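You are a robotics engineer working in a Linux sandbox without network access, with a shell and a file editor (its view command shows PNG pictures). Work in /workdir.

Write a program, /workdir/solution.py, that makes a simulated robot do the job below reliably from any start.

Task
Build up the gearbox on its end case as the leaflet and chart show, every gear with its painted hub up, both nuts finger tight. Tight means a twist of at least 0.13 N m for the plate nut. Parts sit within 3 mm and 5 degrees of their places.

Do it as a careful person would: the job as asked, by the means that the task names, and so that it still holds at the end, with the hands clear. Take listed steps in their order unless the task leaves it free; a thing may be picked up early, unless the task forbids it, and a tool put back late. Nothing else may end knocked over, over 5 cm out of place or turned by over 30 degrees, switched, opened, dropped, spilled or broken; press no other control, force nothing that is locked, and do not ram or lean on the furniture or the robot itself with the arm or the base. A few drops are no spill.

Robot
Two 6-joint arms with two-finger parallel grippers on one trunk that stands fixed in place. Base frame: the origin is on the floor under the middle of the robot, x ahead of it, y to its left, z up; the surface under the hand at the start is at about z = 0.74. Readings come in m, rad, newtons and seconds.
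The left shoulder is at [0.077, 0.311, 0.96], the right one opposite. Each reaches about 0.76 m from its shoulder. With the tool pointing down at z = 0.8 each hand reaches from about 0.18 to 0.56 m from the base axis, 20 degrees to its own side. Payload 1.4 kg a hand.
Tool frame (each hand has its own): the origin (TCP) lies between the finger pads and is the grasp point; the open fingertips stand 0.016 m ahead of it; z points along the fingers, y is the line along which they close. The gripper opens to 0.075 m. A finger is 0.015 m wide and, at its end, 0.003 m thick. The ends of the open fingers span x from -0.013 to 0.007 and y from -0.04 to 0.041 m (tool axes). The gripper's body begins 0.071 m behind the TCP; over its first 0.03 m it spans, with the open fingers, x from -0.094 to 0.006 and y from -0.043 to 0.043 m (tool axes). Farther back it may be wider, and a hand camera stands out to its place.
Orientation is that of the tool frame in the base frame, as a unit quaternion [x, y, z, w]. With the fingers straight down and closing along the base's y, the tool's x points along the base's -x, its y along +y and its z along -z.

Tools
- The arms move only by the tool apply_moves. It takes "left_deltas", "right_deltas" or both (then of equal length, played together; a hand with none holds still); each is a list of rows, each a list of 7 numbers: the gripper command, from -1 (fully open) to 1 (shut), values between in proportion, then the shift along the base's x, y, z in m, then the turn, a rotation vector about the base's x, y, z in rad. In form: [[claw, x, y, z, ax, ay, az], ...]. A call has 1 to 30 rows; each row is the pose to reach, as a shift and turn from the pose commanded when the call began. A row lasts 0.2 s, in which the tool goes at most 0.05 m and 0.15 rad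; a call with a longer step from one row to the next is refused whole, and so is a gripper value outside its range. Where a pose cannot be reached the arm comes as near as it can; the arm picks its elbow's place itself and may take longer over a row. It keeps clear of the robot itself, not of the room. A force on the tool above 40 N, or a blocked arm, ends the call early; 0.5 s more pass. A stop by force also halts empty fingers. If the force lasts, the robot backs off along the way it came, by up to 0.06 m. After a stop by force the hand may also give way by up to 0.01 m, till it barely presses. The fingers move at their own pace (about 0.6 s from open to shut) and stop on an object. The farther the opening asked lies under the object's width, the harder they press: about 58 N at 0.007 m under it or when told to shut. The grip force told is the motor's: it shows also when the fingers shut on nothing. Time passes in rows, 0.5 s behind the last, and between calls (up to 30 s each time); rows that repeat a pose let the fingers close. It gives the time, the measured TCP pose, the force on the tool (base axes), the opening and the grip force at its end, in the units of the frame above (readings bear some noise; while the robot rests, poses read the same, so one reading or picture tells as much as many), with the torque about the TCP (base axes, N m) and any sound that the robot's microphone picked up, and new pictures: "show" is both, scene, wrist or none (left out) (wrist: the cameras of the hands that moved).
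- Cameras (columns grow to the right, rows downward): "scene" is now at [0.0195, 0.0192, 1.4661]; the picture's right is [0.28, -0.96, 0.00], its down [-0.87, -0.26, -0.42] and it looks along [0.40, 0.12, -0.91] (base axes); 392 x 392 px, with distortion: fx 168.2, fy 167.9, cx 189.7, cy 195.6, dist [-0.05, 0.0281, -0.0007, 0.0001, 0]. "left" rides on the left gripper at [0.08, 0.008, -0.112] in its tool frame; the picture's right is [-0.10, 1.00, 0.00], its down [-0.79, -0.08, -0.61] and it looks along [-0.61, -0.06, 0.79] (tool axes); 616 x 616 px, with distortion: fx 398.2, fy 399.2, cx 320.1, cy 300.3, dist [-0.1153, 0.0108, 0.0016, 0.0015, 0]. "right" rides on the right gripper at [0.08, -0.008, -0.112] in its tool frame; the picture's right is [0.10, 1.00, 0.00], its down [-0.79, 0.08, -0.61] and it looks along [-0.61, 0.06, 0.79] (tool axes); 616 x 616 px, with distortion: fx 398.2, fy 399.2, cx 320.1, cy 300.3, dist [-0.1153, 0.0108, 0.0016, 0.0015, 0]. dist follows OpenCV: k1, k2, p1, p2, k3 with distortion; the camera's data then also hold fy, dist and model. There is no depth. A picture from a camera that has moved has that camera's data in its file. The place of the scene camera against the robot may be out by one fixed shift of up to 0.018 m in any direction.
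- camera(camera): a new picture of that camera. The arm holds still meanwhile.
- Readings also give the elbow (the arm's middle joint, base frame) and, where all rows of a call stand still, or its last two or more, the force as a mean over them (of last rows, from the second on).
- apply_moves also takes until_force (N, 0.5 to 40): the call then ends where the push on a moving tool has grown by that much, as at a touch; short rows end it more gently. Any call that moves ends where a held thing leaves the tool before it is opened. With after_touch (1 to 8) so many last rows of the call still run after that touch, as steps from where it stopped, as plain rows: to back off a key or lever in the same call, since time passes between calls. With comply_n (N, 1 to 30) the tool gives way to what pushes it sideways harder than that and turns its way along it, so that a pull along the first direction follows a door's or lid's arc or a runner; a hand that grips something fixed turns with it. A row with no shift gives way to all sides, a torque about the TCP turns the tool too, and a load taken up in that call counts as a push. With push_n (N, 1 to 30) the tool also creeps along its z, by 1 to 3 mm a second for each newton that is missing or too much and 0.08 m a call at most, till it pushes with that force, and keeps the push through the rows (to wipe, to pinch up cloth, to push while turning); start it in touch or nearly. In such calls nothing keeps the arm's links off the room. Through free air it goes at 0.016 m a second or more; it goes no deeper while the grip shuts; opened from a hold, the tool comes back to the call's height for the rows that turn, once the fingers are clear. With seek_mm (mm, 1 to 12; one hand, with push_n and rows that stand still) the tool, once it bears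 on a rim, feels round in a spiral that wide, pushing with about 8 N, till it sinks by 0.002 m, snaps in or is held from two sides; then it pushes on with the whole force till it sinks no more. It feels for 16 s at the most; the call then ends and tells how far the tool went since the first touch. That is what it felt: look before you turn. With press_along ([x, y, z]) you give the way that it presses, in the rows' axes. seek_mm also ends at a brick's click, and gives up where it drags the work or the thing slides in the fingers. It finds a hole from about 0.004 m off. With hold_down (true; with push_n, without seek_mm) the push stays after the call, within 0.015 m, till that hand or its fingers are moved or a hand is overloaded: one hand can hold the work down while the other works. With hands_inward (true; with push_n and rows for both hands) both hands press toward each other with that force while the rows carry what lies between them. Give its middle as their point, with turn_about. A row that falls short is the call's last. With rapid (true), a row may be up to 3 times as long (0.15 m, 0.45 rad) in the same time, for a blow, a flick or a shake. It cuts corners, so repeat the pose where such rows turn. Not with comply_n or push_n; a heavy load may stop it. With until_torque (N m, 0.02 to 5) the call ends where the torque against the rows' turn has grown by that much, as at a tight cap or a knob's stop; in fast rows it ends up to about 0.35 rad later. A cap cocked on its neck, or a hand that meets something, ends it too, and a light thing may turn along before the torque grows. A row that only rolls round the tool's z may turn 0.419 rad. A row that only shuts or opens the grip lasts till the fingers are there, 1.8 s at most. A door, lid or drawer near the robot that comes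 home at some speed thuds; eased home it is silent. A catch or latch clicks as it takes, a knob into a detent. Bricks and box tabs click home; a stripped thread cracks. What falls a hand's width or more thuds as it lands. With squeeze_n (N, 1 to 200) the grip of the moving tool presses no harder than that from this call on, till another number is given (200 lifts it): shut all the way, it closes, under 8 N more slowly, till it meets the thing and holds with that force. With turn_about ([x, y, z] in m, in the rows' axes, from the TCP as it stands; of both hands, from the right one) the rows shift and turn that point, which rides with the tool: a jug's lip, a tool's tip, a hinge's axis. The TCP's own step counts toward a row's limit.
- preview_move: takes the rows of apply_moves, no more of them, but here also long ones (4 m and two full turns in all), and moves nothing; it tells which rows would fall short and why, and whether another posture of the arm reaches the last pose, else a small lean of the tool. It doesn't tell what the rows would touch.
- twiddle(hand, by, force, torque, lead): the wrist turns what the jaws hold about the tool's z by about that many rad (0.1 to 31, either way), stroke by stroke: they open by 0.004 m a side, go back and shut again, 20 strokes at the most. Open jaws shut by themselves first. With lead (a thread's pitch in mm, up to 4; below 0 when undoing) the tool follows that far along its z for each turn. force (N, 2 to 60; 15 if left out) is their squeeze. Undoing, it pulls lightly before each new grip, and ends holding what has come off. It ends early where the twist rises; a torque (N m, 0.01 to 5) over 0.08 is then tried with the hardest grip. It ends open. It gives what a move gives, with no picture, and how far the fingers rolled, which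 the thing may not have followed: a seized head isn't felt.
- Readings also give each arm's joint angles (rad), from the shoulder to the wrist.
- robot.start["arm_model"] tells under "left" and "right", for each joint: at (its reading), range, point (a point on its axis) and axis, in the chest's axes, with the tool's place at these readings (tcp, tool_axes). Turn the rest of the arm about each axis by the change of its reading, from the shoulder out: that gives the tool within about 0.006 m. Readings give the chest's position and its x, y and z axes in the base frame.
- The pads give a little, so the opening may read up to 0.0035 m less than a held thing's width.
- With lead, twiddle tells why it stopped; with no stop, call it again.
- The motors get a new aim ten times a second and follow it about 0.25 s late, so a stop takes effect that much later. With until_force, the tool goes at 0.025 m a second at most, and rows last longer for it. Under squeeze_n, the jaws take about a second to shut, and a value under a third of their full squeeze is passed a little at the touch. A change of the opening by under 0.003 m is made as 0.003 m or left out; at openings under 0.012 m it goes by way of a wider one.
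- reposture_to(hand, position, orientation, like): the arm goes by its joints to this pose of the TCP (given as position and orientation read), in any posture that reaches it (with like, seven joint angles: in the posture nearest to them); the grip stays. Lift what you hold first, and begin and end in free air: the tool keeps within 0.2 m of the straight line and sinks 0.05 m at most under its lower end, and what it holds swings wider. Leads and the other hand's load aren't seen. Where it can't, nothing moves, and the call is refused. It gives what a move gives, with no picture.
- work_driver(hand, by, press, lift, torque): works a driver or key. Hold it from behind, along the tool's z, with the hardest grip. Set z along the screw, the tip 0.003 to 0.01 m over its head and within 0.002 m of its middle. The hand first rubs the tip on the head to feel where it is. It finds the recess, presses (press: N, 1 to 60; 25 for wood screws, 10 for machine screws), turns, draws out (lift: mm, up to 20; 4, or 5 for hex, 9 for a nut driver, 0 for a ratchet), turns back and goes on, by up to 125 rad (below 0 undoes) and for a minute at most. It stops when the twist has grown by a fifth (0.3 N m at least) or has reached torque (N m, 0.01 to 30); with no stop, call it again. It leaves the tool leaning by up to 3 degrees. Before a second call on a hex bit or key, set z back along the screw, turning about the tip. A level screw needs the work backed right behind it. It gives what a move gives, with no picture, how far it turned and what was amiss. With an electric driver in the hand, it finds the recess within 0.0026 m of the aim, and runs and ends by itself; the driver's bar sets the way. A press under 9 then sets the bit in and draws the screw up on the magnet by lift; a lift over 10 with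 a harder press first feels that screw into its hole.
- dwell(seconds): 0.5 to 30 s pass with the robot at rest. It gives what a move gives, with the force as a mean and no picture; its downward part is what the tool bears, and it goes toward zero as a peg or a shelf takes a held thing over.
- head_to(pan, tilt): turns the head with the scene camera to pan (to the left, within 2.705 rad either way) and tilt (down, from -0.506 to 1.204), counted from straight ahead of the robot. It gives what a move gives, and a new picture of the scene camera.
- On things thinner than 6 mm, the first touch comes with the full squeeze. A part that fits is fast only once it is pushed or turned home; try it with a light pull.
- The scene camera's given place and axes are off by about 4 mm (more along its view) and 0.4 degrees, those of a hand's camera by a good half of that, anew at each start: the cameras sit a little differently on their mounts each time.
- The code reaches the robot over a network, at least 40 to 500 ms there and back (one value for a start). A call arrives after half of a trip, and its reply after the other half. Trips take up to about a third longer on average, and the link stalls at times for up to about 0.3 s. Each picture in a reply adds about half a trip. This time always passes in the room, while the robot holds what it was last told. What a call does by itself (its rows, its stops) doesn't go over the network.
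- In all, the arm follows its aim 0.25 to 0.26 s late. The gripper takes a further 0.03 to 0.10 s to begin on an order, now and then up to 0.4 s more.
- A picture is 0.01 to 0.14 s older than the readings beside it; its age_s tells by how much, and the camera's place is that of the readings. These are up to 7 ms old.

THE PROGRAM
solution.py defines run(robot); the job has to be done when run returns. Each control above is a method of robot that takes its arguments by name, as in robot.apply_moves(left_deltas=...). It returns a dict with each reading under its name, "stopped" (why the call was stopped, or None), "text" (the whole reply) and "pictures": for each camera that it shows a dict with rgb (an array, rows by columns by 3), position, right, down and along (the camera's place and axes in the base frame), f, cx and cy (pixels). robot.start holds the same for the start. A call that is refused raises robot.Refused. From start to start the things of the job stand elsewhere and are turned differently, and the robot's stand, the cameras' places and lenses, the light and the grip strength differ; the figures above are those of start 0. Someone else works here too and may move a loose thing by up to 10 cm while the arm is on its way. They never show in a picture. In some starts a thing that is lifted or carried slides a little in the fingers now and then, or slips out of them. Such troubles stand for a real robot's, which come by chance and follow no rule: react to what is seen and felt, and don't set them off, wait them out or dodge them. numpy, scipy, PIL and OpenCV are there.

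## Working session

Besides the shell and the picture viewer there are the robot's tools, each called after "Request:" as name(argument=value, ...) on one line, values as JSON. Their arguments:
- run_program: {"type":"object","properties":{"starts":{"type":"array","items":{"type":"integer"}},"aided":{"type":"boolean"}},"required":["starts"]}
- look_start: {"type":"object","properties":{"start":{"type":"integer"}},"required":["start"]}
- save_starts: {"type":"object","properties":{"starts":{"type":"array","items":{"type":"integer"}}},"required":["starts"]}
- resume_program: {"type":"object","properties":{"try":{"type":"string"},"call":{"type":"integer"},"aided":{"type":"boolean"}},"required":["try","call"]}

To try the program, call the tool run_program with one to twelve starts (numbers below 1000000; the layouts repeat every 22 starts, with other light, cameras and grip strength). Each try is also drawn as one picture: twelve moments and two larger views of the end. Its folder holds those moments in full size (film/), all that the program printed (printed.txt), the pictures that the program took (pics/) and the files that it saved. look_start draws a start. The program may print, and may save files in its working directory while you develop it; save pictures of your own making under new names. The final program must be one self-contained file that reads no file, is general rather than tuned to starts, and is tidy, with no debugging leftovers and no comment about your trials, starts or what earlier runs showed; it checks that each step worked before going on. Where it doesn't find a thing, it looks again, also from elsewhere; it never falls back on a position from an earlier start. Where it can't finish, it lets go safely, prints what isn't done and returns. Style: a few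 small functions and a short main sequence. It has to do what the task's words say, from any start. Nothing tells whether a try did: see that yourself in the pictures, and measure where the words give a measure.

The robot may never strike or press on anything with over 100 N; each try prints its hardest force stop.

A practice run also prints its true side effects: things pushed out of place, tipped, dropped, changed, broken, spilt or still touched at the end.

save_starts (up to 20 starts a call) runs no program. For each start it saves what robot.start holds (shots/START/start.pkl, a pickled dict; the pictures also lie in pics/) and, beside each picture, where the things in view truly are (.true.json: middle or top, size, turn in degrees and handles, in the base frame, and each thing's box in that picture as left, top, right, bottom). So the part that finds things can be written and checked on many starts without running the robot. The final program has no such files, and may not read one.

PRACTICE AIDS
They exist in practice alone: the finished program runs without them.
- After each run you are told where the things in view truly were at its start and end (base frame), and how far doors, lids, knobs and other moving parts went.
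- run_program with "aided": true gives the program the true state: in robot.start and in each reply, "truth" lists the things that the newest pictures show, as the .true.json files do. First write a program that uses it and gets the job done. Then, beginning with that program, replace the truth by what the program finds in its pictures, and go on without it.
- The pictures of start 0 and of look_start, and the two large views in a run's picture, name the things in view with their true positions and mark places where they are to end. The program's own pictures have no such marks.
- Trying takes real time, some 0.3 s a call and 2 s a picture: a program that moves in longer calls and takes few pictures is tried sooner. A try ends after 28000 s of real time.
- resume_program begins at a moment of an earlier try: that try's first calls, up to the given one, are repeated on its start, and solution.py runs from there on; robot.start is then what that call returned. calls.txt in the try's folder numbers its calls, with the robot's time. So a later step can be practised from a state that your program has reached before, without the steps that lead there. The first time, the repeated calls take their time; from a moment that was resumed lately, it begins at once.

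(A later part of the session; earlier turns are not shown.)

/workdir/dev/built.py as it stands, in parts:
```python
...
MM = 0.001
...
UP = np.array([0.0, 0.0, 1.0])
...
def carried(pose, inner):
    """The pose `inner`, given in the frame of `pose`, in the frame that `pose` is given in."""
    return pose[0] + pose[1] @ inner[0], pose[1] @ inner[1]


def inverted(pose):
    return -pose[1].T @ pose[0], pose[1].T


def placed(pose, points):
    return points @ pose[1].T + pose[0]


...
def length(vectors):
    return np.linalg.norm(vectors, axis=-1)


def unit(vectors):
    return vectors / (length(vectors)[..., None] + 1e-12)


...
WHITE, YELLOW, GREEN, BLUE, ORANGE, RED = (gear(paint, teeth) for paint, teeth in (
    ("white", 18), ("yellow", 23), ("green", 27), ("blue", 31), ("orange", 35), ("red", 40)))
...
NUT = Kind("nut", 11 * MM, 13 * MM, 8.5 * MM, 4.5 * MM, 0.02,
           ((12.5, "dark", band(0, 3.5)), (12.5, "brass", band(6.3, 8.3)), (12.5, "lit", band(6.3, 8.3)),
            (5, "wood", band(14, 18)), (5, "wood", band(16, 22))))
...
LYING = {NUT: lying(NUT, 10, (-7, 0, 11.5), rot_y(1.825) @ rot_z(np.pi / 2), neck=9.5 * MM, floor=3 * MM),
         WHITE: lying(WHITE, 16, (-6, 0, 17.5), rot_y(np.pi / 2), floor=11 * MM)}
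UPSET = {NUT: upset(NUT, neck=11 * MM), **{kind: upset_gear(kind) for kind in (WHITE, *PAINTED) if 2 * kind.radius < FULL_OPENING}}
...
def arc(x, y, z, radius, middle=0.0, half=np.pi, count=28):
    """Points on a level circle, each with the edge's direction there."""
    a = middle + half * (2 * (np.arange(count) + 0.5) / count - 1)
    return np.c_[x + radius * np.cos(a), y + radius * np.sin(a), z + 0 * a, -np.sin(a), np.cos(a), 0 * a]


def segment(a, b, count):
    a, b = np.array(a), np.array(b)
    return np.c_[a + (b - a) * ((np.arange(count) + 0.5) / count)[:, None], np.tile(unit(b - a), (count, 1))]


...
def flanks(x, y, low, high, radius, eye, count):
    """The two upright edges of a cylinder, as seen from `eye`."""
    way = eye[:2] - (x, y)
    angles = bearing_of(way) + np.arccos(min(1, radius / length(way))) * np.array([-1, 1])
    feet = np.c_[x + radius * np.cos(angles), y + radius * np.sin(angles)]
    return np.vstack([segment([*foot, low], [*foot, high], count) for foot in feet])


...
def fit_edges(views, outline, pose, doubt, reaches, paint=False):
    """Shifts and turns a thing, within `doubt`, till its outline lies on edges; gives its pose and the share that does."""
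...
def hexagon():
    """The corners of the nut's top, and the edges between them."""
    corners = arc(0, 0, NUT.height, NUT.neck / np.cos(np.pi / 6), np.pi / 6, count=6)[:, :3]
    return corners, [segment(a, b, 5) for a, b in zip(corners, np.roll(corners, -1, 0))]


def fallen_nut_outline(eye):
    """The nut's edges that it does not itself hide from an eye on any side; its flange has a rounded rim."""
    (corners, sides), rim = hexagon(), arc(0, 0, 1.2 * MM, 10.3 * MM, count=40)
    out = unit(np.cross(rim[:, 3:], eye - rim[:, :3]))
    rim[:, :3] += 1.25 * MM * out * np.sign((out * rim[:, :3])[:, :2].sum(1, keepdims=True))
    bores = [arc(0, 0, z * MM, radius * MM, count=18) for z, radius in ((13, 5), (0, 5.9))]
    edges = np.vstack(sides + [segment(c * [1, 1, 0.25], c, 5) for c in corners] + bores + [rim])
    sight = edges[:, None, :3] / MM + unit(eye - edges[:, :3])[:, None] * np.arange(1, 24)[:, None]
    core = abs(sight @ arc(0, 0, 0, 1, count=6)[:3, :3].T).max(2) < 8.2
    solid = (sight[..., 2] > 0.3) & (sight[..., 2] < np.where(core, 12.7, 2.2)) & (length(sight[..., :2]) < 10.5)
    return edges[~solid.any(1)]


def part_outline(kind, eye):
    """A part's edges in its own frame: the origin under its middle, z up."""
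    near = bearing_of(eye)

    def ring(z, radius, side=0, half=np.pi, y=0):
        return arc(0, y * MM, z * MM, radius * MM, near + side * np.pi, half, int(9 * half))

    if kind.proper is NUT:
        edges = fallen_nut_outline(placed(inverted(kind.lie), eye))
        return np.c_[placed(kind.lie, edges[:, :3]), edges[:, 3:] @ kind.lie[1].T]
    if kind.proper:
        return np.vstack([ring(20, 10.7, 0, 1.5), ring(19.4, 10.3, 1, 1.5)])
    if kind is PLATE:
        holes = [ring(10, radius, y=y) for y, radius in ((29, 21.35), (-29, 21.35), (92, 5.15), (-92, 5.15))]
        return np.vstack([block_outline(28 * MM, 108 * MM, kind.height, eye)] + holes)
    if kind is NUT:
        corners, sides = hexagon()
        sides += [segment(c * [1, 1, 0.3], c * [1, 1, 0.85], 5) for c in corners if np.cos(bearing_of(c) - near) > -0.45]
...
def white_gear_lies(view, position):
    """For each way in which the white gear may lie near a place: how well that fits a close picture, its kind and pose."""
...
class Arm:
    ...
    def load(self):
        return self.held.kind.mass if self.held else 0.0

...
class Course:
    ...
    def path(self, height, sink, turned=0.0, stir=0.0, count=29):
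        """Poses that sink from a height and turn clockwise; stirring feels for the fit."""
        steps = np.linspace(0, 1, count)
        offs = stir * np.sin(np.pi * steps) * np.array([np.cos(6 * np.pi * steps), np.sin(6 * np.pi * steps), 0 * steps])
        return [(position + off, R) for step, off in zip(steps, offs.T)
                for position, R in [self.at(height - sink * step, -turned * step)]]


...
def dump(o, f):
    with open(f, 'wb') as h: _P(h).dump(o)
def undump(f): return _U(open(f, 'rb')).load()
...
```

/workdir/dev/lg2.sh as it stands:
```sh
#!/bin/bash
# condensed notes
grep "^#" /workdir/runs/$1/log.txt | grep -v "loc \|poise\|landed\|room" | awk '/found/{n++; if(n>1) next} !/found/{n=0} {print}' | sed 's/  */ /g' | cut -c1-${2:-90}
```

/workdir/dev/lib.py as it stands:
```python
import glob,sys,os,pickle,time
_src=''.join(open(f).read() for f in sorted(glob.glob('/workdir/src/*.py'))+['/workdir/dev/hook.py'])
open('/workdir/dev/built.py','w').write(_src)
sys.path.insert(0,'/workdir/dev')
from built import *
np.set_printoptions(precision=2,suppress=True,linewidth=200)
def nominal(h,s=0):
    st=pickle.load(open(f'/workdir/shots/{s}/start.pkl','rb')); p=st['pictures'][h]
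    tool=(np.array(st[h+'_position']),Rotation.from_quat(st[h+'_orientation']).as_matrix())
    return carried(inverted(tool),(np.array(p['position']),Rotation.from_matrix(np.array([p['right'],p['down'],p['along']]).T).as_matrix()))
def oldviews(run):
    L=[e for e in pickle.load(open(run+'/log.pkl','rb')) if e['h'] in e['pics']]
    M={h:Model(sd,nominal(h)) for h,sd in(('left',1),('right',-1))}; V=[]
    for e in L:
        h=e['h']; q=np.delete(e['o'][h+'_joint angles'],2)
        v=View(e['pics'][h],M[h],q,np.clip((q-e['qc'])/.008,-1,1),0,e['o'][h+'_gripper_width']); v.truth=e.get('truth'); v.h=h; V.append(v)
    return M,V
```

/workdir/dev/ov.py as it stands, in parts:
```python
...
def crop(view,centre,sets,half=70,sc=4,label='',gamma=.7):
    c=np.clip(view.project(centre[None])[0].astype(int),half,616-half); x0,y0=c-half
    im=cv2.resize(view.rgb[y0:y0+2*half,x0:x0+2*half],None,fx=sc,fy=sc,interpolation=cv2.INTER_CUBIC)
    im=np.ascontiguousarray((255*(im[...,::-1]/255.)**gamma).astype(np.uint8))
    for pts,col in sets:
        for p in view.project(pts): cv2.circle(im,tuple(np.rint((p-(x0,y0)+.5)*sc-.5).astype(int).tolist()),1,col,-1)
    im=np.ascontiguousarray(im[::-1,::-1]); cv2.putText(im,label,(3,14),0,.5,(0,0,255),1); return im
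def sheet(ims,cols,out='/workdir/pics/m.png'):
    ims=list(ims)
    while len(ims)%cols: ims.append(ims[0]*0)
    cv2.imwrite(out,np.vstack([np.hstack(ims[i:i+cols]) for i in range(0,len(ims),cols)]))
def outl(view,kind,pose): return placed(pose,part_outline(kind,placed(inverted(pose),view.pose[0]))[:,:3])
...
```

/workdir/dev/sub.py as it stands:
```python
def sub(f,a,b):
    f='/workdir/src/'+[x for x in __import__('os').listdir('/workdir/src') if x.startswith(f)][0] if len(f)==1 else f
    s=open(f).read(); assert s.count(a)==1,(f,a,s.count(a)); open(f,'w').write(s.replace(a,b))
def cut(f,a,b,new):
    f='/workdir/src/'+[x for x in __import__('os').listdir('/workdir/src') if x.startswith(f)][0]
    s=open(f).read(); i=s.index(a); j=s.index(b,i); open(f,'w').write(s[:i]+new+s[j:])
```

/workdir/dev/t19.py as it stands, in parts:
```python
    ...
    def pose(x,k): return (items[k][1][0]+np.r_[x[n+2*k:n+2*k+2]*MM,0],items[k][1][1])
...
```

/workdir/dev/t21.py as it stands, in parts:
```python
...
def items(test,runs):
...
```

Request:
run_program(starts=[1,4,7,10,13,16], aided=true)

```text
start 1: the program ran to its end; ended at 1754 s after 617 calls; force stops 0; side effects: none; picture: runs/051_start1/film.png
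truly, at the start (base frame, m): forty tooth gear middle [0.624, 0.552, 0.75], turned -16.0 degrees; twenty-three tooth gear middle [0.475, 0.555, 0.75], turned 100.0 degrees; spacer sleeve middle [0.714, -0.192, 0.745], turned 141.0 degrees; synchro hub middle [0.494, -0.241, 0.745], turned 75.0 degrees; twenty-three tooth gear middle [0.369, 0.268, 0.75], turned 17.0 degrees; thirty-five tooth gear middle [0.373, 0.4, 0.75], turned 39.0 degrees; spacer sleeve middle [0.376, -0.207, 0.745], turned -38.0 degrees; spacer sleeve middle [0.569, -0.254, 0.745], turned -171.0 degrees; twenty-seven tooth gear middle [0.387, 0.526, 0.75], turned -144.0 degrees; thirty-one tooth gear middle [0.479, 0.413, 0.75], turned 104.0 degrees; spacer sleeve middle [0.594, -0.148, 0.745], turned 4.0 degrees; synchro hub middle [0.424, -0.426, 0.745], turned 41.0 degrees; thirty-one tooth gear middle [0.592, 0.335, 0.75], turned 85.0 degrees; twenty-seven tooth gear middle [0.5, 0.327, 0.75], turned 175.0 degrees; sealed bearing middle [0.358, -0.088, 0.746], turned 63.0 degrees; bearing plate middle [0.537, -0.067, 0.745], turned 10.0 degrees
truly, at the end (base frame, m): eighteen tooth gear middle [0.405, 0.081, 0.75], turned 13.0 degrees; forty tooth gear middle [0.624, 0.552, 0.75], turned -16.0 degrees; twenty-three tooth gear middle [0.475, 0.555, 0.75], turned 100.0 degrees; spacer sleeve middle [0.714, -0.192, 0.745], turned 141.0 degrees; synchro hub middle [0.494, -0.241, 0.745], turned 75.0 degrees; twenty-three tooth gear middle [0.369, 0.268, 0.75], turned 17.0 degrees; thirty-five tooth gear middle [0.373, 0.4, 0.75], turned 39.0 degrees; spacer sleeve middle [0.376, -0.207, 0.745], turned -38.0 degrees; spacer sleeve middle [0.569, -0.254, 0.745], turned -171.0 degrees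; twenty-seven tooth gear middle [0.387, 0.526, 0.75], turned -144.0 degrees; thirty-one tooth gear middle [0.479, 0.413, 0.75], turned 104.0 degrees; spacer sleeve middle [0.594, -0.148, 0.745], turned 4.0 degrees; synchro hub middle [0.424, -0.426, 0.745], turned 41.0 degrees; thirty-one tooth gear middle [0.592, 0.335, 0.75], turned 85.0 degrees; twenty-seven tooth gear middle [0.5, 0.327, 0.75], turned 175.0 degrees; sealed bearing middle [0.358, -0.088, 0.746], turned 63.0 degrees
FLIP 7.016709298534876e-15
READY 48
Trying again: the white gear is not where it seemed to be
Trying again: the white gear is not where it seemed to be
Trying again: the white gear is not where it seemed to be
Trying again: the white gear is not where it seemed to be
Trying again: the white gear is not where it seemed to be
Trying again: the white gear is not where it seemed to be
Trying again: the white gear is not where it seemed to be
Trying again: the white gear is not where it seemed to be
Trying again: the white gear is not where it seemed to be
Trying again: the white gear is not where it seemed to be
Trying again: the white gear is not where it seemed to be
Trying again: the white gear is not where it seemed to be
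Trying again: the white gear is not where it seemed to be
Trying again: the white gear is not where it seemed to be
Trying again: the white gear is not where it seemed to be
Trying again: the white gear is not where it seemed to be
Trying again: the white gear is not where it seemed to be
Trying again: the white gear is not where it seemed to be
Trying again: the white gear is not where it seemed to be
Trying again: the lying white gear was not gripped well
Trying again: the white gear is not where it seemed to be
Trying again: the white gear is not where it seemed to be
Trying again: the white gear is not where it seemed to be
Trying again: the white gear is not where it seemed to be
Trying again: the white gear is not where it seemed to be
Trying again: the white gear is not where it seemed to be
Trying again: the white gear is not where it seemed to be
Traceback (most recent call last):
  File "solution.py", line 1946, in run
    fit(arms,bench,WHITE,LEFT); note('DONE',robot.n)
    ~~~^^^^^^^^^^^^^^^^^^^^^^^
  File "solution.py", line 1839, in fit
    raise Stuck(f"the {kind.name} cannot be brought to its place")
<run_path>.Stuck: the white gear cannot be brought to its place

start 4: the program ran to its end; ended at 666 s after 236 calls; force stops 0; side effects: none; picture: runs/051_start4/film.png
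truly, at the start (base frame, m): eighteen tooth gear middle [0.67, 0.36, 0.75], turned 179.0 degrees; forty tooth gear middle [0.593, 0.623, 0.75], turned 120.0 degrees; twenty-three tooth gear middle [0.403, 0.645, 0.75], turned -18.0 degrees; spacer sleeve middle [0.306, 0.113, 0.745], turned 47.0 degrees; synchro hub middle [0.542, -0.314, 0.745], turned -178.0 degrees; twenty-three tooth gear middle [0.3, 0.371, 0.75], turned 53.0 degrees; thirty-five tooth gear middle [0.334, 0.507, 0.75], turned 138.0 degrees; spacer sleeve middle [0.645, 0.056, 0.745], turned -82.0 degrees; spacer sleeve middle [0.517, -0.2, 0.745], turned -11.0 degrees; twenty-seven tooth gear middle [0.324, 0.642, 0.75], turned 81.0 degrees; thirty-one tooth gear middle [0.451, 0.489, 0.75], turned 84.0 degrees; spacer sleeve middle [0.378, -0.09, 0.745], turned -139.0 degrees; synchro hub middle [0.314, -0.201, 0.745], turned -173.0 degrees; thirty-one tooth gear middle [0.594, 0.247, 0.75], turned 168.0 degrees; twenty-seven tooth gear middle [0.501, 0.388, 0.75], turned -104.0 degrees; sealed bearing middle [0.342, -0.28, 0.746], turned -89.0 degrees
truly, at the end (base frame, m): eighteen tooth gear middle [0.581, 0.542, 0.757], turned -100.0 degrees; forty tooth gear middle [0.593, 0.623, 0.75], turned 120.0 degrees; spacer sleeve middle [0.306, 0.113, 0.745], turned 47.0 degrees; synchro hub middle [0.542, -0.314, 0.745], turned -178.0 degrees; twenty-three tooth gear middle [0.3, 0.371, 0.75], turned 53.0 degrees; thirty-five tooth gear middle [0.334, 0.507, 0.75], turned 138.0 degrees; spacer sleeve middle [0.645, 0.056, 0.745], turned -82.0 degrees; spacer sleeve middle [0.517, -0.2, 0.745], turned -11.0 degrees; thirty-one tooth gear middle [0.451, 0.489, 0.75], turned 84.0 degrees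; spacer sleeve middle [0.378, -0.09, 0.745], turned -139.0 degrees; synchro hub middle [0.314, -0.201, 0.745], turned -173.0 degrees; thirty-one tooth gear middle [0.594, 0.247, 0.75], turned 168.0 degrees; twenty-seven tooth gear middle [0.501, 0.388, 0.75], turned -104.0 degrees; sealed bearing middle [0.342, -0.28, 0.746], turned -89.0 degrees; sealed bearing middle [0.443, -0.094, 0.746], turned -126.0 degrees; bearing plate middle [0.482, 0.023, 0.745], turned 0.0 degrees
READY 30
Trying again: the lying white gear was not gripped well
Trying again: the lying white gear was not gripped well
Trying again: the lying white gear was not gripped well
Trying again: the lying white gear was not gripped well
Trying again: the lying white gear was not gripped well
Trying again: the lying white gear was not gripped well
Trying again: the lying white gear is not where it seemed to be
Trying again: the white gear is not where it seemed to be
Trying again: the white gear is not where it seemed to be
Trying again: the white gear is not where it seemed to be
Trying again: the lying white gear was not gripped well
Trying again: the lying white gear was not gripped well
Trying again: the lying white gear was not gripped well
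Trying again: the lying white gear was not gripped well
Trying again: the lying white gear was not gripped well
Traceback (most recent call last):
  File "solution.py", line 1946, in run
    fit(arms,bench,WHITE,LEFT); note('DONE',robot.n)
    ~~~^^^^^^^^^^^^^^^^^^^^^^^
  File "solution.py", line 1839, in fit
    raise Stuck(f"the {kind.name} cannot be brought to its place")
<run_path>.Stuck: the white gear cannot be brought to its place

start 7: the program ran to its end; ended at 79 s after 23 calls; force stops 0; side effects: gb gear00 is still touched; picture: runs/051_start7/film.png
truly, at the start (base frame, m): eighteen tooth gear middle [0.625, 0.402, 0.75], turned 149.0 degrees; forty tooth gear middle [0.633, 0.612, 0.75], turned 158.0 degrees; twenty-three tooth gear middle [0.512, 0.587, 0.75], turned -38.0 degrees; spacer sleeve middle [0.378, 0.188, 0.745], turned -80.0 degrees; twenty-three tooth gear middle [0.447, 0.35, 0.75], turned -11.0 degrees; thirty-five tooth gear middle [0.417, 0.458, 0.75], turned 11.0 degrees; spacer sleeve middle [0.373, 0.053, 0.745], turned 117.0 degrees; spacer sleeve middle [0.354, -0.218, 0.745], turned -139.0 degrees; twenty-seven tooth gear middle [0.366, 0.575, 0.75], turned 92.0 degrees; thirty-one tooth gear middle [0.544, 0.448, 0.75], turned 100.0 degrees; spacer sleeve middle [0.396, -0.125, 0.745], turned -115.0 degrees; synchro hub middle [0.711, 0.093, 0.745], turned 132.0 degrees; thirty-one tooth gear middle [0.653, 0.292, 0.75], turned 120.0 degrees; twenty-seven tooth gear middle [0.543, 0.341, 0.75], turned 164.0 degrees; sealed bearing middle [0.33, -0.144, 0.746], turned 98.0 degrees; sealed bearing middle [0.422, -0.027, 0.746], turned -133.0 degrees
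truly, at the end (base frame, m): eighteen tooth gear middle [0.625, 0.402, 0.75], turned 149.0 degrees; forty tooth gear middle [0.633, 0.612, 0.75], turned 158.0 degrees; spacer sleeve middle [0.378, 0.188, 0.745], turned -80.0 degrees; synchro hub middle [0.547, -0.319, 0.745], turned -75.0 degrees; twenty-three tooth gear middle [0.447, 0.35, 0.75], turned -11.0 degrees; thirty-five tooth gear middle [0.417, 0.458, 0.75], turned 11.0 degrees; spacer sleeve middle [0.373, 0.053, 0.745], turned 117.0 degrees; spacer sleeve middle [0.354, -0.218, 0.745], turned -139.0 degrees; thirty-one tooth gear middle [0.544, 0.448, 0.75], turned 100.0 degrees; spacer sleeve middle [0.396, -0.125, 0.745], turned -115.0 degrees; synchro hub middle [0.711, 0.093, 0.745], turned 132.0 degrees; thirty-one tooth gear middle [0.653, 0.292, 0.75], turned 120.0 degrees; twenty-seven tooth gear middle [0.543, 0.341, 0.75], turned 164.0 degrees; sealed bearing middle [0.33, -0.144, 0.746], turned 98.0 degrees; sealed bearing middle [0.422, -0.027, 0.746], turned -133.0 degrees; bearing plate middle [0.588, -0.075, 0.745], turned 1.0 degrees
Traceback (most recent call last):
  File "solution.py", line 1937, in run
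    P,yaw=tip(arm,bench,-.58,arm.held.pose)
          ~~~^^^^^^^^^^^^^^^^^^^^^^^^^^^^^^
  File "solution.py", line 1925, in tip
    low=resting_place(arm,bench,replace(WHITE,radius=35*MM),inner,())
  File "solution.py", line 1542, in resting_place
    raise Trouble(f"there is no place for the {kind.name}")
<run_path>.Trouble: there is no place for the white gear

start 10: the program ran to its end; ended at 218 s after 74 calls; force stops 0; side effects: none; picture: runs/051_start10/film.png
truly, at the start (base frame, m): eighteen tooth gear middle [0.607, 0.442, 0.75], turned 35.0 degrees; forty tooth gear middle [0.559, 0.589, 0.75], turned 62.0 degrees; twenty-three tooth gear middle [0.384, 0.624, 0.75], turned 105.0 degrees; spacer sleeve middle [0.484, -0.079, 0.745], turned 91.0 degrees; synchro hub middle [0.531, -0.292, 0.745], turned -113.0 degrees; twenty-three tooth gear middle [0.417, 0.401, 0.75], turned 0.0 degrees; thirty-five tooth gear middle [0.31, 0.502, 0.75], turned 29.0 degrees; spacer sleeve middle [0.344, -0.159, 0.745], turned 153.0 degrees; spacer sleeve middle [0.587, -0.194, 0.745], turned -15.0 degrees; twenty-seven tooth gear middle [0.31, 0.613, 0.75], turned 6.0 degrees; thirty-one tooth gear middle [0.423, 0.529, 0.75], turned -100.0 degrees; spacer sleeve middle [0.463, -0.215, 0.745], turned 5.0 degrees; synchro hub middle [0.519, 0.062, 0.745], turned 66.0 degrees; thirty-one tooth gear middle [0.568, 0.356, 0.75], turned 164.0 degrees; twenty-seven tooth gear middle [0.273, 0.292, 0.75], turned 165.0 degrees; sealed bearing middle [0.529, -0.196, 0.746], turned -84.0 degrees
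truly, at the end (base frame, m): eighteen tooth gear middle [0.4, 0.239, 0.78], turned -67.0 degrees; forty tooth gear middle [0.559, 0.589, 0.75], turned 62.0 degrees; twenty-three tooth gear middle [0.384, 0.624, 0.75], turned 105.0 degrees; spacer sleeve middle [0.484, -0.079, 0.745], turned 91.0 degrees; synchro hub middle [0.531, -0.292, 0.745], turned -113.0 degrees; twenty-three tooth gear middle [0.417, 0.401, 0.75], turned 0.0 degrees; thirty-five tooth gear middle [0.31, 0.502, 0.75], turned 29.0 degrees; spacer sleeve middle [0.344, -0.159, 0.745], turned 153.0 degrees; spacer sleeve middle [0.587, -0.194, 0.745], turned -15.0 degrees; twenty-seven tooth gear middle [0.31, 0.613, 0.75], turned 6.0 degrees; thirty-one tooth gear middle [0.423, 0.529, 0.75], turned -100.0 degrees; spacer sleeve middle [0.463, -0.215, 0.745], turned 5.0 degrees; synchro hub middle [0.519, 0.062, 0.745], turned 66.0 degrees; thirty-one tooth gear middle [0.568, 0.356, 0.75], turned 164.0 degrees; twenty-seven tooth gear middle [0.273, 0.292, 0.75], turned 165.0 degrees; sealed bearing middle [0.529, -0.196, 0.746], turned -84.0 degrees
READY 29
Trying again: the white gear is not where it seemed to be
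Trying again: the white gear is not where it seemed to be
  ! 56 stopped in row 8 (left hand): the held thing left the tool; the commanded pose is now the 
Trying again: the lying white gear slipped out
DONE 73

start 13: the program ran to its end; ended at 312 s after 107 calls; force stops 0; side effects: none; picture: runs/051_start13/film.png
truly, at the start (base frame, m): eighteen tooth gear middle [0.597, 0.535, 0.75], turned -107.0 degrees; forty tooth gear middle [0.666, 0.66, 0.75], turned -90.0 degrees; twenty-three tooth gear middle [0.466, 0.604, 0.75], turned 62.0 degrees; spacer sleeve middle [0.388, -0.125, 0.745], turned 126.0 degrees; synchro hub middle [0.628, 0.141, 0.745], turned -100.0 degrees; twenty-three tooth gear middle [0.351, 0.324, 0.75], turned 3.0 degrees; thirty-five tooth gear middle [0.386, 0.498, 0.75], turned -79.0 degrees; spacer sleeve middle [0.386, -0.181, 0.745], turned -59.0 degrees; spacer sleeve middle [0.553, -0.184, 0.745], turned 146.0 degrees; twenty-seven tooth gear middle [0.364, 0.615, 0.75], turned 64.0 degrees; thirty-one tooth gear middle [0.509, 0.511, 0.75], turned 85.0 degrees; spacer sleeve middle [0.587, -0.241, 0.745], turned -65.0 degrees; synchro hub middle [0.509, -0.084, 0.745], turned -81.0 degrees; thirty-one tooth gear middle [0.637, 0.287, 0.75], turned -107.0 degrees; twenty-seven tooth gear middle [0.541, 0.424, 0.75], turned 168.0 degrees; sealed bearing middle [0.446, -0.208, 0.746], turned 175.0 degrees
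truly, at the end (base frame, m): eighteen tooth gear middle [0.5, 0.239, 0.78], turned -128.0 degrees; forty tooth gear middle [0.666, 0.66, 0.75], turned -90.0 degrees; twenty-three tooth gear middle [0.466, 0.604, 0.75], turned 62.0 degrees; spacer sleeve middle [0.388, -0.125, 0.745], turned 126.0 degrees; synchro hub middle [0.628, 0.141, 0.745], turned -100.0 degrees; twenty-three tooth gear middle [0.351, 0.324, 0.75], turned 3.0 degrees; thirty-five tooth gear middle [0.386, 0.498, 0.75], turned -79.0 degrees; spacer sleeve middle [0.386, -0.181, 0.745], turned -59.0 degrees; spacer sleeve middle [0.553, -0.184, 0.745], turned 146.0 degrees; twenty-seven tooth gear middle [0.364, 0.615, 0.75], turned 64.0 degrees; thirty-one tooth gear middle [0.509, 0.511, 0.75], turned 85.0 degrees; spacer sleeve middle [0.587, -0.241, 0.745], turned -65.0 degrees; synchro hub middle [0.509, -0.084, 0.745], turned -81.0 degrees; thirty-one tooth gear middle [0.637, 0.287, 0.75], turned -107.0 degrees; twenty-seven tooth gear middle [0.541, 0.424, 0.75], turned 168.0 degrees; sealed bearing middle [0.446, -0.208, 0.746], turned 175.0 degrees
READY 29
Trying again: the lying white gear is not where it seemed to be
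Trying again: the lying white gear is not where it seemed to be
Trying again: the lying white gear is not where it seemed to be
Trying again: the lying white gear is not where it seemed to be
DONE 106

start 16: the program ran to its end; ended at 460 s after 159 calls; force stops 0; side effects: none; picture: runs/051_start16/film.png
truly, at the start (base frame, m): eighteen tooth gear middle [0.59, 0.435, 0.75], turned -164.0 degrees; forty tooth gear middle [0.54, 0.696, 0.75], turned 106.0 degrees; twenty-three tooth gear middle [0.415, 0.53, 0.75], turned -46.0 degrees; spacer sleeve middle [0.389, -0.283, 0.745], turned -34.0 degrees; synchro hub middle [0.616, 0.088, 0.745], turned 7.0 degrees; twenty-three tooth gear middle [0.376, 0.407, 0.75], turned -2.0 degrees; thirty-five tooth gear middle [0.319, 0.485, 0.75], turned -6.0 degrees; spacer sleeve middle [0.226, -0.045, 0.745], turned 67.0 degrees; spacer sleeve middle [0.382, -0.092, 0.745], turned -175.0 degrees; twenty-seven tooth gear middle [0.33, 0.616, 0.75], turned 98.0 degrees; thirty-one tooth gear middle [0.499, 0.503, 0.75], turned 106.0 degrees; spacer sleeve middle [0.553, -0.031, 0.745], turned 101.0 degrees; synchro hub middle [0.435, -0.189, 0.745], turned 67.0 degrees; thirty-one tooth gear middle [0.54, 0.308, 0.75], turned -57.0 degrees; twenty-seven tooth gear middle [0.466, 0.411, 0.75], turned 175.0 degrees; sealed bearing middle [0.255, -0.242, 0.746], turned 40.0 degrees
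truly, at the end (base frame, m): eighteen tooth gear middle [0.4, 0.239, 0.78], turned 102.0 degrees; forty tooth gear middle [0.54, 0.696, 0.75], turned 106.0 degrees; twenty-three tooth gear middle [0.415, 0.53, 0.75], turned -46.0 degrees; spacer sleeve middle [0.389, -0.283, 0.745], turned -34.0 degrees; synchro hub middle [0.616, 0.088, 0.745], turned 7.0 degrees; twenty-three tooth gear middle [0.376, 0.407, 0.75], turned -2.0 degrees; thirty-five tooth gear middle [0.319, 0.485, 0.75], turned -6.0 degrees; spacer sleeve middle [0.226, -0.045, 0.745], turned 67.0 degrees; spacer sleeve middle [0.382, -0.092, 0.745], turned -175.0 degrees; twenty-seven tooth gear middle [0.33, 0.616, 0.75], turned 98.0 degrees; thirty-one tooth gear middle [0.499, 0.503, 0.75], turned 106.0 degrees; spacer sleeve middle [0.553, -0.031, 0.745], turned 101.0 degrees; synchro hub middle [0.435, -0.189, 0.745], turned 67.0 degrees; thirty-one tooth gear middle [0.54, 0.308, 0.75], turned -57.0 degrees; twenty-seven tooth gear middle [0.466, 0.411, 0.75], turned 175.0 degrees; sealed bearing middle [0.255, -0.242, 0.746], turned 40.0 degrees
FLIP 44.000000000000014
READY 38
Trying again: the lying white gear was not gripped well
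Trying again: the white gear is not where it seemed to be
Trying again: the white gear is not where it seemed to be
Trying again: the white gear is not where it seemed to be
Trying again: the white gear is not where it seemed to be
Trying again: the white gear is not where it seemed to be
  ! 132 stopped in row 14 (left hand): the held thing left the tool; the commanded pose is now the
Trying again: the lying white gear slipped out
DONE 158
```

```bash
cd /workdir; for s in 1 4 13; do echo == $s; dev/lg2.sh 051_start$s 80 | sed -n '/READY/,$p' | sed 's/ white gear//; s/# //' | head -48; done
```

```text
== 1
READY 48
found upset 0.59 [570.3 438.9 740. ]
> left True cost 1.7 [30. 7.7] [570.3 438.9]
lie 0.81 lying [ -8.8 1.2 0. 0. 0. -349.1]
> left False cost 5.4 [ 20. -20.] [561.5 440.1]
lie 0.77 lying [ 3.2 3.9 0. 0. 0. -523.6]
down [-2.1 0.2 -3.5 -3.1 8.8 3.8] width 33.8 [-1.3, 0.0, 2.6]
stand [366.3 105.5 762.3] [ 54.4 -32.4]
> left True cost 1.8 [ 30. -32.8] [378.1 95.1]
lie 0.44 lying [ 11.8 -11.7 0. 0. 0. 921. ]
Trying again: the is not where it seemed to be
found upset 0.48 [399.2 81.3 740. ]
> left True cost 2.3 [35. -2.8] [399.2 81.3]
lie 0.49 lying [ -10.7 3. 0. 0. 0. -698.1]
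Trying again: the is not where it seemed to be
found upset 0.32 [399.2 81. 740. ]
> left True cost 2.2 [ 25. -65.5] [ 423.8 -140.7]
lie 0.28 lying [ 8.8 36. 0. 0. 0. 349.1]
Trying again: the is not where it seemed to be
found lying 0.39 [ 672. -118. 740.]
> right False cost 0.6 [40. 16.6] [ 672. -118.]
lie 0.19 lying [ 63.5 -7.8 0. 0. 0. 872.7]
Trying again: the is not where it seemed to be
found lying 0.37 [ 669.5 -104.4 740. ]
> right False cost 0.6 [44.5 2.8] [ 669.5 -104.4]
lie 0.20 lying [ 64.9 -5.3 0. 0. 0. 698.1]
Trying again: the is not where it seemed to be
found upset 0.31 [399.2 81.1 740. ]
> left False cost 0.6 [35. -2.9] [399.2 80.7]
lie 0.49 lying [ -11. 3.6 0. 0. 0. -698.1]
Trying again: the is not where it seemed to be
found lying 0.27 [673.2 -93.2 740. ]
> right False cost 1.0 [43. -3.9] [673.2 -93.2]
lie 0.33 lying [ 83.8 14.8 0. 0. 0. -1047.2]
Trying again: the is not where it seemed to be
found lying 0.25 [ 673.8 -478.2 740. ]
> left False cost 0.2 [30. -9.2] [389.3 96.8]
lie 0.45 lying [ 1.3 -9.8 0. 0. 0. -872.7]
Trying again: the is not where it seemed to be
found upset 0.20 [399.2 81.1 740. ]
> right False cost 0.1 [20. 18.7] [386. 70.7]
lie 0.55 upset [15.7 12.3 0. 0. 0. 0. ]
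Trying again: the is not where it seemed to be
found lying 0.26 [400.6 93. 740. ]
> right False cost 0.8 [40. 3.3] [398.8 80.8]
lie 0.53 upset [1.2 0.4 0. 0. 0. 0. ]
Trying again: the is not where it seemed to be
found lying 0.19 [403.1 100.5 740. ]
== 4
READY 30
found lying 0.52 [530.8 532.5 740. ]
> left True cost 1.8 [35. 26.3] [530.8 532.5]
lie 0.68 lying [ -9.5 -5.6 0. 0. 0. 2268.9]
> left False cost 1.6 [ 44. 310.] [521.3 526.9]
lie 0.67 lying [ 7.5 -2.1 0. 0. 0. 872.7]
> left False cost 0.9 [ 48. 360.] [528.7 524.8]
lie 0.63 lying [ -3. -0. 0. 0. 0. -1221.7]
down [ 0.8 -1.5 -0.8 -12.2 -4.5 -4.3] width 19.7 [-2.8, -0.5, 1.8]
Trying again: the lying was not gripped well
found lying 0.49 [560.3 537. 740. ]
> left True cost 1.8 [35. 25.3] [560.3 537. ]
lie 0.71 lying [ -8.7 -3.7 0. 0. 0. 2094.4]
> left False cost 0.1 [25. 25.4] [551.6 533.3]
lie 0.74 lying [-0.5 -0.4 0. 0. 0. 0. ]
down [-0.7 -1.6 -2.4 -6.6 5.1 0.4] width 19.5 [-4.3, -1.6, 1.0]
Trying again: the lying was not gripped well
found lying 0.48 [555. 534.4 740. ]
> left True cost 1.9 [25. 25.3] [555. 534.4]
lie 0.71 lying [ -9.3 -4.7 0. 0. 0. 1919.9]
> left False cost 0.1 [23.5 25.3] [545.8 529.7]
lie 0.73 lying [ 0.6 -0.3 0. 0. 0. 0. ]
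down [ 0.4 -2.3 -2. -5.8 3.5 -2.8] width 19.5 [-5.0, -2.0, -0.3]
Trying again: the lying was not gripped well
found lying 0.48 [559.5 534.6 740. ]
> left True cost 1.9 [25. 25.2] [559.5 534.6]
lie 0.73 lying [ -10.9 -4.1 0. 0. 0. 2094.4]
> left False cost 0.1 [28. 25.3] [548.6 530.5]
lie 0.75 lying [-0. -1. 0. 0. 0. 0.]
down [ 0.1 -3.1 -3.6 -8.6 5.7 -1.8] width 19.3 [-4.9, -2.2, 0.7]
Trying again: the lying was not gripped well
found lying 0.49 [560.4 526.1 740. ]
> left False cost 0.1 [25. 24.3] [560.4 526.1]
lie 0.77 lying [ -11.3 -3.1 0. 0. 0. 1919.9]
> left False cost 0.1 [29.5 24.5] [549.1 523. ]
lie 0.79 lying [ 0. -1.3 0. 0. 0. 0. ]
down [-0.6 -0.4 -2.8 -8.9 1.3 2.7] width 19.3 [-4.0, -1.9, 0.2]
Trying again: the lying was not gripped well
found lying 0.47 [563.3 537.8 740. ]
> left False cost 0.1 [30. 25.3] [563.3 537.8]
lie 0.71 lying [ -1.6 -5.7 0. 0. 0. 2268.9]
> left False cost 0.1 [26.5 24.8] [561.7 532.1]
lie 0.72 lying [ -0.2 -0.6 0. 0. 0. -174.5]
down [ 0.8 -0.8 -0.9 -7.8 -3. 3.4] width 19.7 [-3.9, -2.2, 0.3]
Trying again: the lying was not gripped well
found lying 0.39 [532.3 530.1 740. ]
> left False cost 0.1 [30. 26.] [532.3 530.1]
lie 0.75 lying [ -11.8 -6.9 0. 0. 0. 1221.7]
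== 13
READY 29
found lying 0.49 [369.3 -50.9 740. ]
> left True cost 1.8 [ 35. -48.6] [369.3 -50.9]
lie 0.78 lying [ 11.7 -0.3 0. -0. -0. -2443.5]
> right False cost 0.8 [48. 40.] [381. -51.2]
lie 0.51 lying [-3. 1.9 0. 0. 0. 0. ]
Trying again: the lying is not where it seemed to be
found lying 0.50 [373.2 -41.9 740. ]
> left True cost 1.8 [ 35. -47.5] [373.2 -41.9]
lie 0.77 lying [ 4.9 -6.5 0. -0. -0. -2443.5]
> right False cost 0.8 [48. 40.] [378.1 -48.4]
lie 0.49 lying [ 0.5 -0.6 0. 0. 0. 0. ]
Trying again: the lying is not where it seemed to be
found lying 0.46 [373.2 -60.5 740. ]
> left True cost 2.0 [ 25. -49.] [373.2 -60.5]
lie 0.81 lying [ 6.3 11.1 0. -0. -0. -2443.5]
> right False cost 0.8 [51. 40.] [379.5 -49.5]
lie 0.43 lying [-0.4 0.8 0. 0. 0. 0. ]
Trying again: the lying is not where it seemed to be
found lying 0.46 [373.2 -60.5 740. ]
> left True cost 2.0 [ 25. -49.] [373.2 -60.5]
lie 0.81 lying [ 7.9 9.3 0. -0. -0. -2443.5]
> right False cost 0.8 [51. 40.] [381. -51.2]
lie 0.45 lying [-2.2 2.5 0. 0. 0. 0. ]
Trying again: the lying is not where it seemed to be
found lying 0.46 [373.2 -60.5 740. ]
> left False cost 0.0 [ 25. -49.] [373.2 -60.5]
lie 0.81 lying [ 6.9 10.3 0. -0. -0. -2443.5]
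> right False cost 0.9 [40. 40.] [380. -50.2]
lie 0.70 lying [-1.4 1.1 0. 0. 0. 0. ]
down [-0.8 0.8 -1.5 3.3 7.3 -1.7] width 34.0 [-2.5, -2.6, 2.1]
stand [345.8 -45.1 761. ] [-31.5 130.8]
> left True cost 1.8 [ 35. -50.4] [350.2 -51.2]
lie 0.86 [ 0.5 -0.8 0. -0. -0. -2277.2]
see 0.95 [ 0.1 0. 0.2 -0. -0. -0. ]
down [ 1.3 -0.5 -0.1 -1.6 0.5 0.6] width 34.0 [-1.2, 3.4, 1.9]
held 0.88 [ 0.3 0. 0.2 -0.8 -8.3 0.5]
case 0.88 [-1.5 -0.8 0.3 1.8 2.5 -1.4]
at [ 0.1 0.5 -7.9 3.4 18.7 1.1]
on [ -0.1 0.5 -12.5 4.3 2.6 1.8] [4.2, -0.6, 0.5]
low [-0.3 1.3 -0.8 5.2 3.2 5.4] [0.4, 0.1, 1.0]
seat 0.47 [-0.7 0.8 -0.8 0. -0. -0. ]
DONE 106
```

```bash
cd /workdir; cat > dev/t56.py <<'E'
import sys; sys.path.insert(0,'/workdir/dev')
from lib import *
from ov import *
import glob,built
def rims(k,P): return placed(carried(P,k.lie),np.vstack([arc(0,0,z*MM,r*MM)[:,:3] for z,r in((0,18),(20,15.2))]))
ims=[]
for a in sys.argv[1:]:
    r,i,j=a.split(':')
    for f in sorted(glob.glob(f'runs/{r}/k*_see.pkl'))[int(i):int(j)]:
        v,p=undump(f); s,k,P=max(white_gear_lies(v,p.pose[0]),key=lambda l:l[0])
        ims.append(cv2.resize(crop(v,p.pose[0]+UP*.017,[(rims(k,P),(255,0,255))],half=130,sc=1,label=f[14:-8]+' %.2f %s'%(s,k.name[0])),(200,200),interpolation=cv2.INTER_AREA))
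sheet(ims,8)
E
python dev/t56.py 051_start1:1:17 051_start4:1:17 051_start13:1:9
```

```text
(no output)
```

View /workdir/pics/m.png

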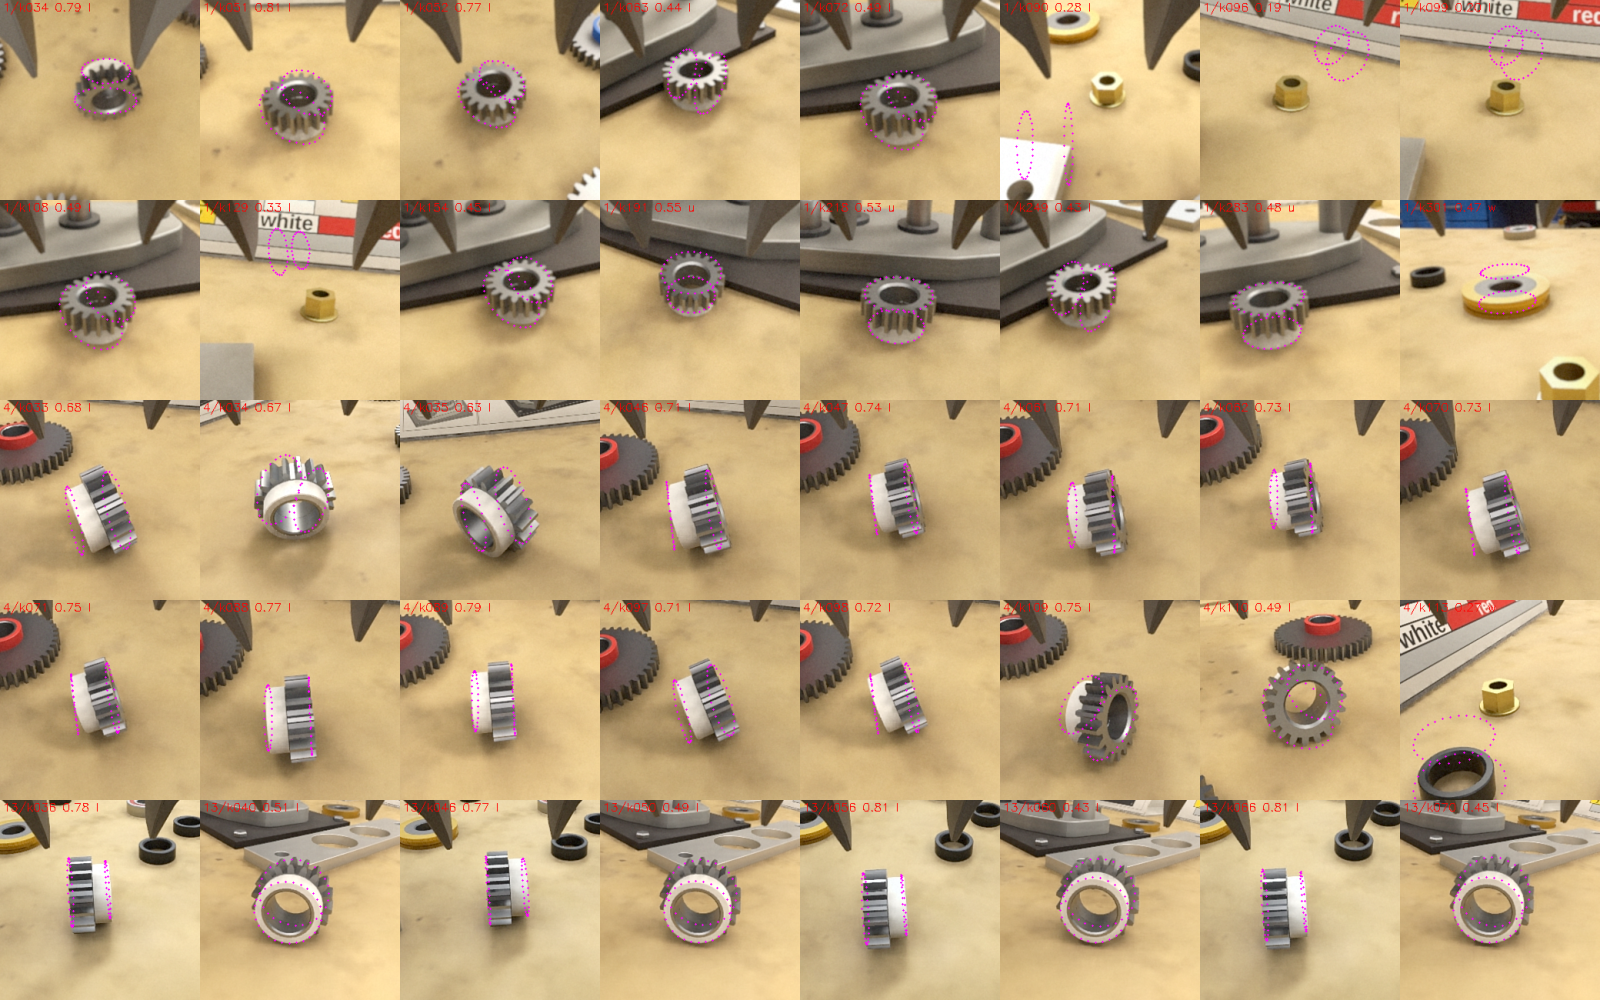

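```bash
cd /workdir/dev && python - <<'E'
from sub import *
cut('d','def fallen_nut_outline','def part_outline','''def unhidden(edges, eye, solid):
    """The edges that a part does not itself hide from the eye; `solid` tells which points (in mm) lie in it."""
    sight = edges[:, None, :3] / MM + unit(eye - edges[:, :3])[:, None] * np.arange(1, 30)[:, None]
    return edges[~solid(sight, length(sight[..., :2]), sight[..., 2]).any(1)]


def fallen_nut_outline(eye):
    """The nut's edges for an eye on any side; its flange has a rounded rim."""
    (corners, sides), rim = hexagon(), arc(0, 0, 1.2 * MM, 10.3 * MM, count=40)
    out = unit(np.cross(rim[:, 3:], eye - rim[:, :3]))
    rim[:, :3] += 1.25 * MM * out * np.sign((out * rim[:, :3])[:, :2].sum(1, keepdims=True))
    bores = [arc(0, 0, z * MM, radius * MM, count=18) for z, radius in ((13, 5), (0, 5.9))]
    edges = np.vstack(sides + [segment(c * [1, 1, 0.25], c, 5) for c in corners] + bores + [rim])
    flats = arc(0, 0, 0, 1, count=6)[:3, :3].T
    return unhidden(edges, eye, lambda p, r, z: (r < 10.5) & (z > 0.3) & (z < np.where(abs(p @ flats).max(2) < 8.2, 12.7, 2.2)))


def fallen_gear_outline(eye):
    """The white gear's edges, but for its teeth, for an eye on any side."""
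    rims = [arc(0, 0, z * MM, radius * MM) for z, radius in ((20, 15.1), (20, 10.5), (0, 10.6))]
    edges = np.vstack(rims + [flanks(0, 0, 11 * MM, 19.5 * MM, 15.2 * MM, eye, 5)])
    return unhidden(edges, eye, lambda p, r, z: (abs(z - 10) < 9.7) & (r > 10.8) & (r < np.where(z < 10, 17.5, 14.9)))


''')
sub('d','''    if kind.proper is NUT:
        edges = fallen_nut_outline(placed(inverted(kind.lie), eye))
''','''    if kind.proper in LYING:
        edges = (fallen_nut_outline if kind.proper is NUT else fallen_gear_outline)(placed(inverted(kind.lie), eye))
''')
E
cd /workdir; cat > dev/t57.py <<'E'
import sys; sys.path.insert(0,'/workdir/dev')
from lib import *
from ov import *
import glob,built
def rims(k,P): return placed(carried(P,k.lie),np.vstack([arc(0,0,z*MM,r*MM)[:,:3] for z,r in((0,18),(20,15.2))]))
D=[]
for f in sorted(glob.glob('runs/050_start*/k*_side.pkl')+glob.glob('runs/050_start*/k*_flip.pkl')):
    if 'start9' in f and 'flip' in f and 'k060' not in f: continue
    D.append((f,'u' if 'flip' in f and f.split('/')[1][9:] in('3','9','12') else 'l'))
for r,labs in (('051_start1','luuuu---u-uuuuu-'),('051_start4','l'*15+'-'),('051_start13','l'*8)):
    D+=list(zip(sorted(glob.glob(f'runs/{r}/k*_see.pkl'))[1:],labs))
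for f in sorted(glob.glob('runs/03[56]_start*/k0[4-9]*_see.pkl')+glob.glob('runs/04[29]*/k0[4-9]*_see.pkl')):
    v,p=undump(f)
    if p.kind is WHITE: D.append((f,'-' if f[5:-8] in ('036_start29/k077','049_start54/k049','049_start66/k047') else 'w'))
D+=[(f,'-') for f in sorted(glob.glob('runs/049_start5[47]/k[1-3]*_see.pkl'))]
out=[]
for f,lab in D:
    v,p=undump(f)[:2]; R=[]; t=time.time()
    L=list(white_gear_lies(v,p.pose[0])); top=max(l[0] for l in L)
    for s,k,P in L:
        if s>top-.2:
            P2,e=fit_edges([v],lambda eye:part_outline(k,eye),P,[2*MM,2*MM,1*MM,0,0,.05],(5,3,2)); R.append((s,e,k.name[0],P2))
    out.append((f,lab,R))
print(time.time()-t)
pickle.dump(out,open('/tmp/t57.pkl','wb'))
E
python dev/t57.py; cat > dev/t58.py <<'E'
import pickle,numpy as np
O=pickle.load(open('/tmp/t57.pkl','rb'))
for w in (0,.15,.3,.5,1):
    S={}; bad=[]
    for f,lab,R in O:
        b=max(R,key=lambda r:r[0]+w*r[1]); S.setdefault(lab,[]).append(b[0]+w*b[1])
        if lab!='-' and b[2]!=lab: bad.append(f[5:-4]+':'+lab+b[2])
    print(w,bad,{k:np.percentile(s,[0,10,50] if k!='-' else [50,90,100]).round(2).tolist() for k,s in S.items()})
E
python dev/t58.py
```

```text
0.6264464855194092
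0 ['050_start12/k050_flip:ul', '050_start3/k046_flip:uw', '050_start9/k060_flip:uw', '051_start1/k051_see:ul', '051_start1/k052_see:ul', '051_start1/k063_see:ul', '051_start1/k072_see:ul', '051_start1/k108_see:ul', '051_start1/k154_see:ul', '051_start1/k249_see:ul'] {'l': [0.43, 0.67, 0.75], 'u': [0.43, 0.45, 0.77], '-': [0.49, 0.57, 0.68], 'w': [0.56, 0.69, 0.88]}
0.15 ['050_start12/k050_flip:ul', '050_start3/k046_flip:uw', '050_start9/k060_flip:uw', '051_start1/k052_see:ul', '051_start1/k063_see:ul', '051_start1/k108_see:ul', '051_start1/k154_see:ul', '051_start1/k249_see:ul'] {'l': [0.53, 0.72, 0.81], 'u': [0.5, 0.51, 0.82], '-': [0.53, 0.62, 0.72], 'w': [0.7, 0.81, 1.02]}
0.3 ['050_start12/k050_flip:ul', '050_start9/k060_flip:uw', '051_start1/k063_see:ul', '051_start1/k154_see:ul', '051_start1/k249_see:ul', '036_start29/k087_see:wl'] {'l': [0.63, 0.77, 0.87], 'u': [0.57, 0.59, 0.9], '-': [0.58, 0.68, 0.77], 'w': [0.81, 0.95, 1.15]}
0.5 ['050_start12/k050_flip:ul', '051_start1/k063_see:ul', '051_start1/k154_see:ul', '051_start1/k191_see:ul', '051_start1/k249_see:ul', '036_start29/k087_see:wl'] {'l': [0.73, 0.85, 0.96], 'u': [0.66, 0.7, 1.01], '-': [0.67, 0.76, 0.83], 'w': [0.9, 1.13, 1.34]}
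1 ['050_start12/k050_flip:ul', '051_start1/k063_see:ul', '051_start1/k154_see:ul', '051_start1/k191_see:ul', '051_start1/k249_see:ul', '036_start29/k087_see:wl'] {'l': [0.96, 1.08, 1.19], 'u': [0.88, 0.97, 1.3], '-': [0.87, 0.98, 1.04], 'w': [1.14, 1.57, 1.78]}
```

```bash
cd /workdir; sed -i 's|P2,e=fit_edges(\[v\],lambda eye:part_outline(k,eye),P,\[2\*MM,2\*MM,1\*MM,0,0,.05\],(5,3,2))|P2,e=Part(k,P).measure(v,P,spread(*[np.arange(-6,7)*MM]*2,[0],[0],[0],[0]),[3*MM,3*MM,1.5*MM,0,0,.05])|' dev/t57.py; python dev/t57.py; python dev/t58.py; cat > dev/t59.py <<'E'
import sys; sys.path.insert(0,'/workdir/dev')
from lib import *
from ov import *
O=pickle.load(open('/tmp/t57.pkl','rb')); K={'u':UPSET[WHITE],'l':LYING[WHITE]}; ims=[]
for lab in 'ul':
    X=[o for o in O if o[1]==lab]
    for f,_,R in X[::len(X)//8][:8]:
        R=[r for r in R if r[2]==lab]; b=max(R,key=lambda r:r[0]+.5*r[1]); v=undump(f)[0]
        ims.append(crop(v,b[3][0]+UP*.014,[(outl(v,K[lab],b[3]),(255,0,255))],half=60,sc=3,label='%.2f %.2f'%b[:2]))
sheet(ims,4)
E
python dev/t59.py
```

```text
1.0909171104431152
0 ['050_start12/k050_flip:ul', '050_start3/k046_flip:uw', '050_start9/k060_flip:uw', '051_start1/k051_see:ul', '051_start1/k052_see:ul', '051_start1/k063_see:ul', '051_start1/k072_see:ul', '051_start1/k108_see:ul', '051_start1/k154_see:ul', '051_start1/k249_see:ul'] {'l': [0.43, 0.67, 0.75], 'u': [0.43, 0.45, 0.77], '-': [0.49, 0.57, 0.68], 'w': [0.56, 0.69, 0.88]}
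0.15 ['050_start3/k046_flip:uw', '050_start9/k060_flip:uw', '051_start1/k052_see:ul', '051_start1/k063_see:ul', '051_start1/k108_see:ul', '051_start1/k154_see:ul', '051_start1/k249_see:ul', '051_start4/k110_see:lu'] {'l': [0.54, 0.72, 0.81], 'u': [0.5, 0.52, 0.82], '-': [0.54, 0.63, 0.72], 'w': [0.7, 0.81, 1.02]}
0.3 ['050_start9/k060_flip:uw', '051_start1/k052_see:ul', '051_start1/k063_see:ul', '051_start1/k154_see:ul', '051_start1/k249_see:ul', '051_start4/k110_see:lu', '036_start29/k087_see:wl'] {'l': [0.62, 0.78, 0.88], 'u': [0.57, 0.6, 0.91], '-': [0.59, 0.71, 0.78], 'w': [0.81, 0.95, 1.15]}
0.5 ['051_start1/k154_see:ul', '051_start1/k249_see:ul', '051_start4/k110_see:lu', '036_start29/k087_see:wl'] {'l': [0.72, 0.85, 0.98], 'u': [0.66, 0.72, 1.03], '-': [0.69, 0.83, 0.92], 'w': [0.91, 1.13, 1.34]}
1 ['051_start1/k249_see:ul', '051_start4/k110_see:lu', '036_start29/k087_see:wl'] {'l': [0.97, 1.08, 1.24], 'u': [0.92, 1.02, 1.33], '-': [0.95, 1.17, 1.31], 'w': [1.16, 1.57, 1.79]}
```

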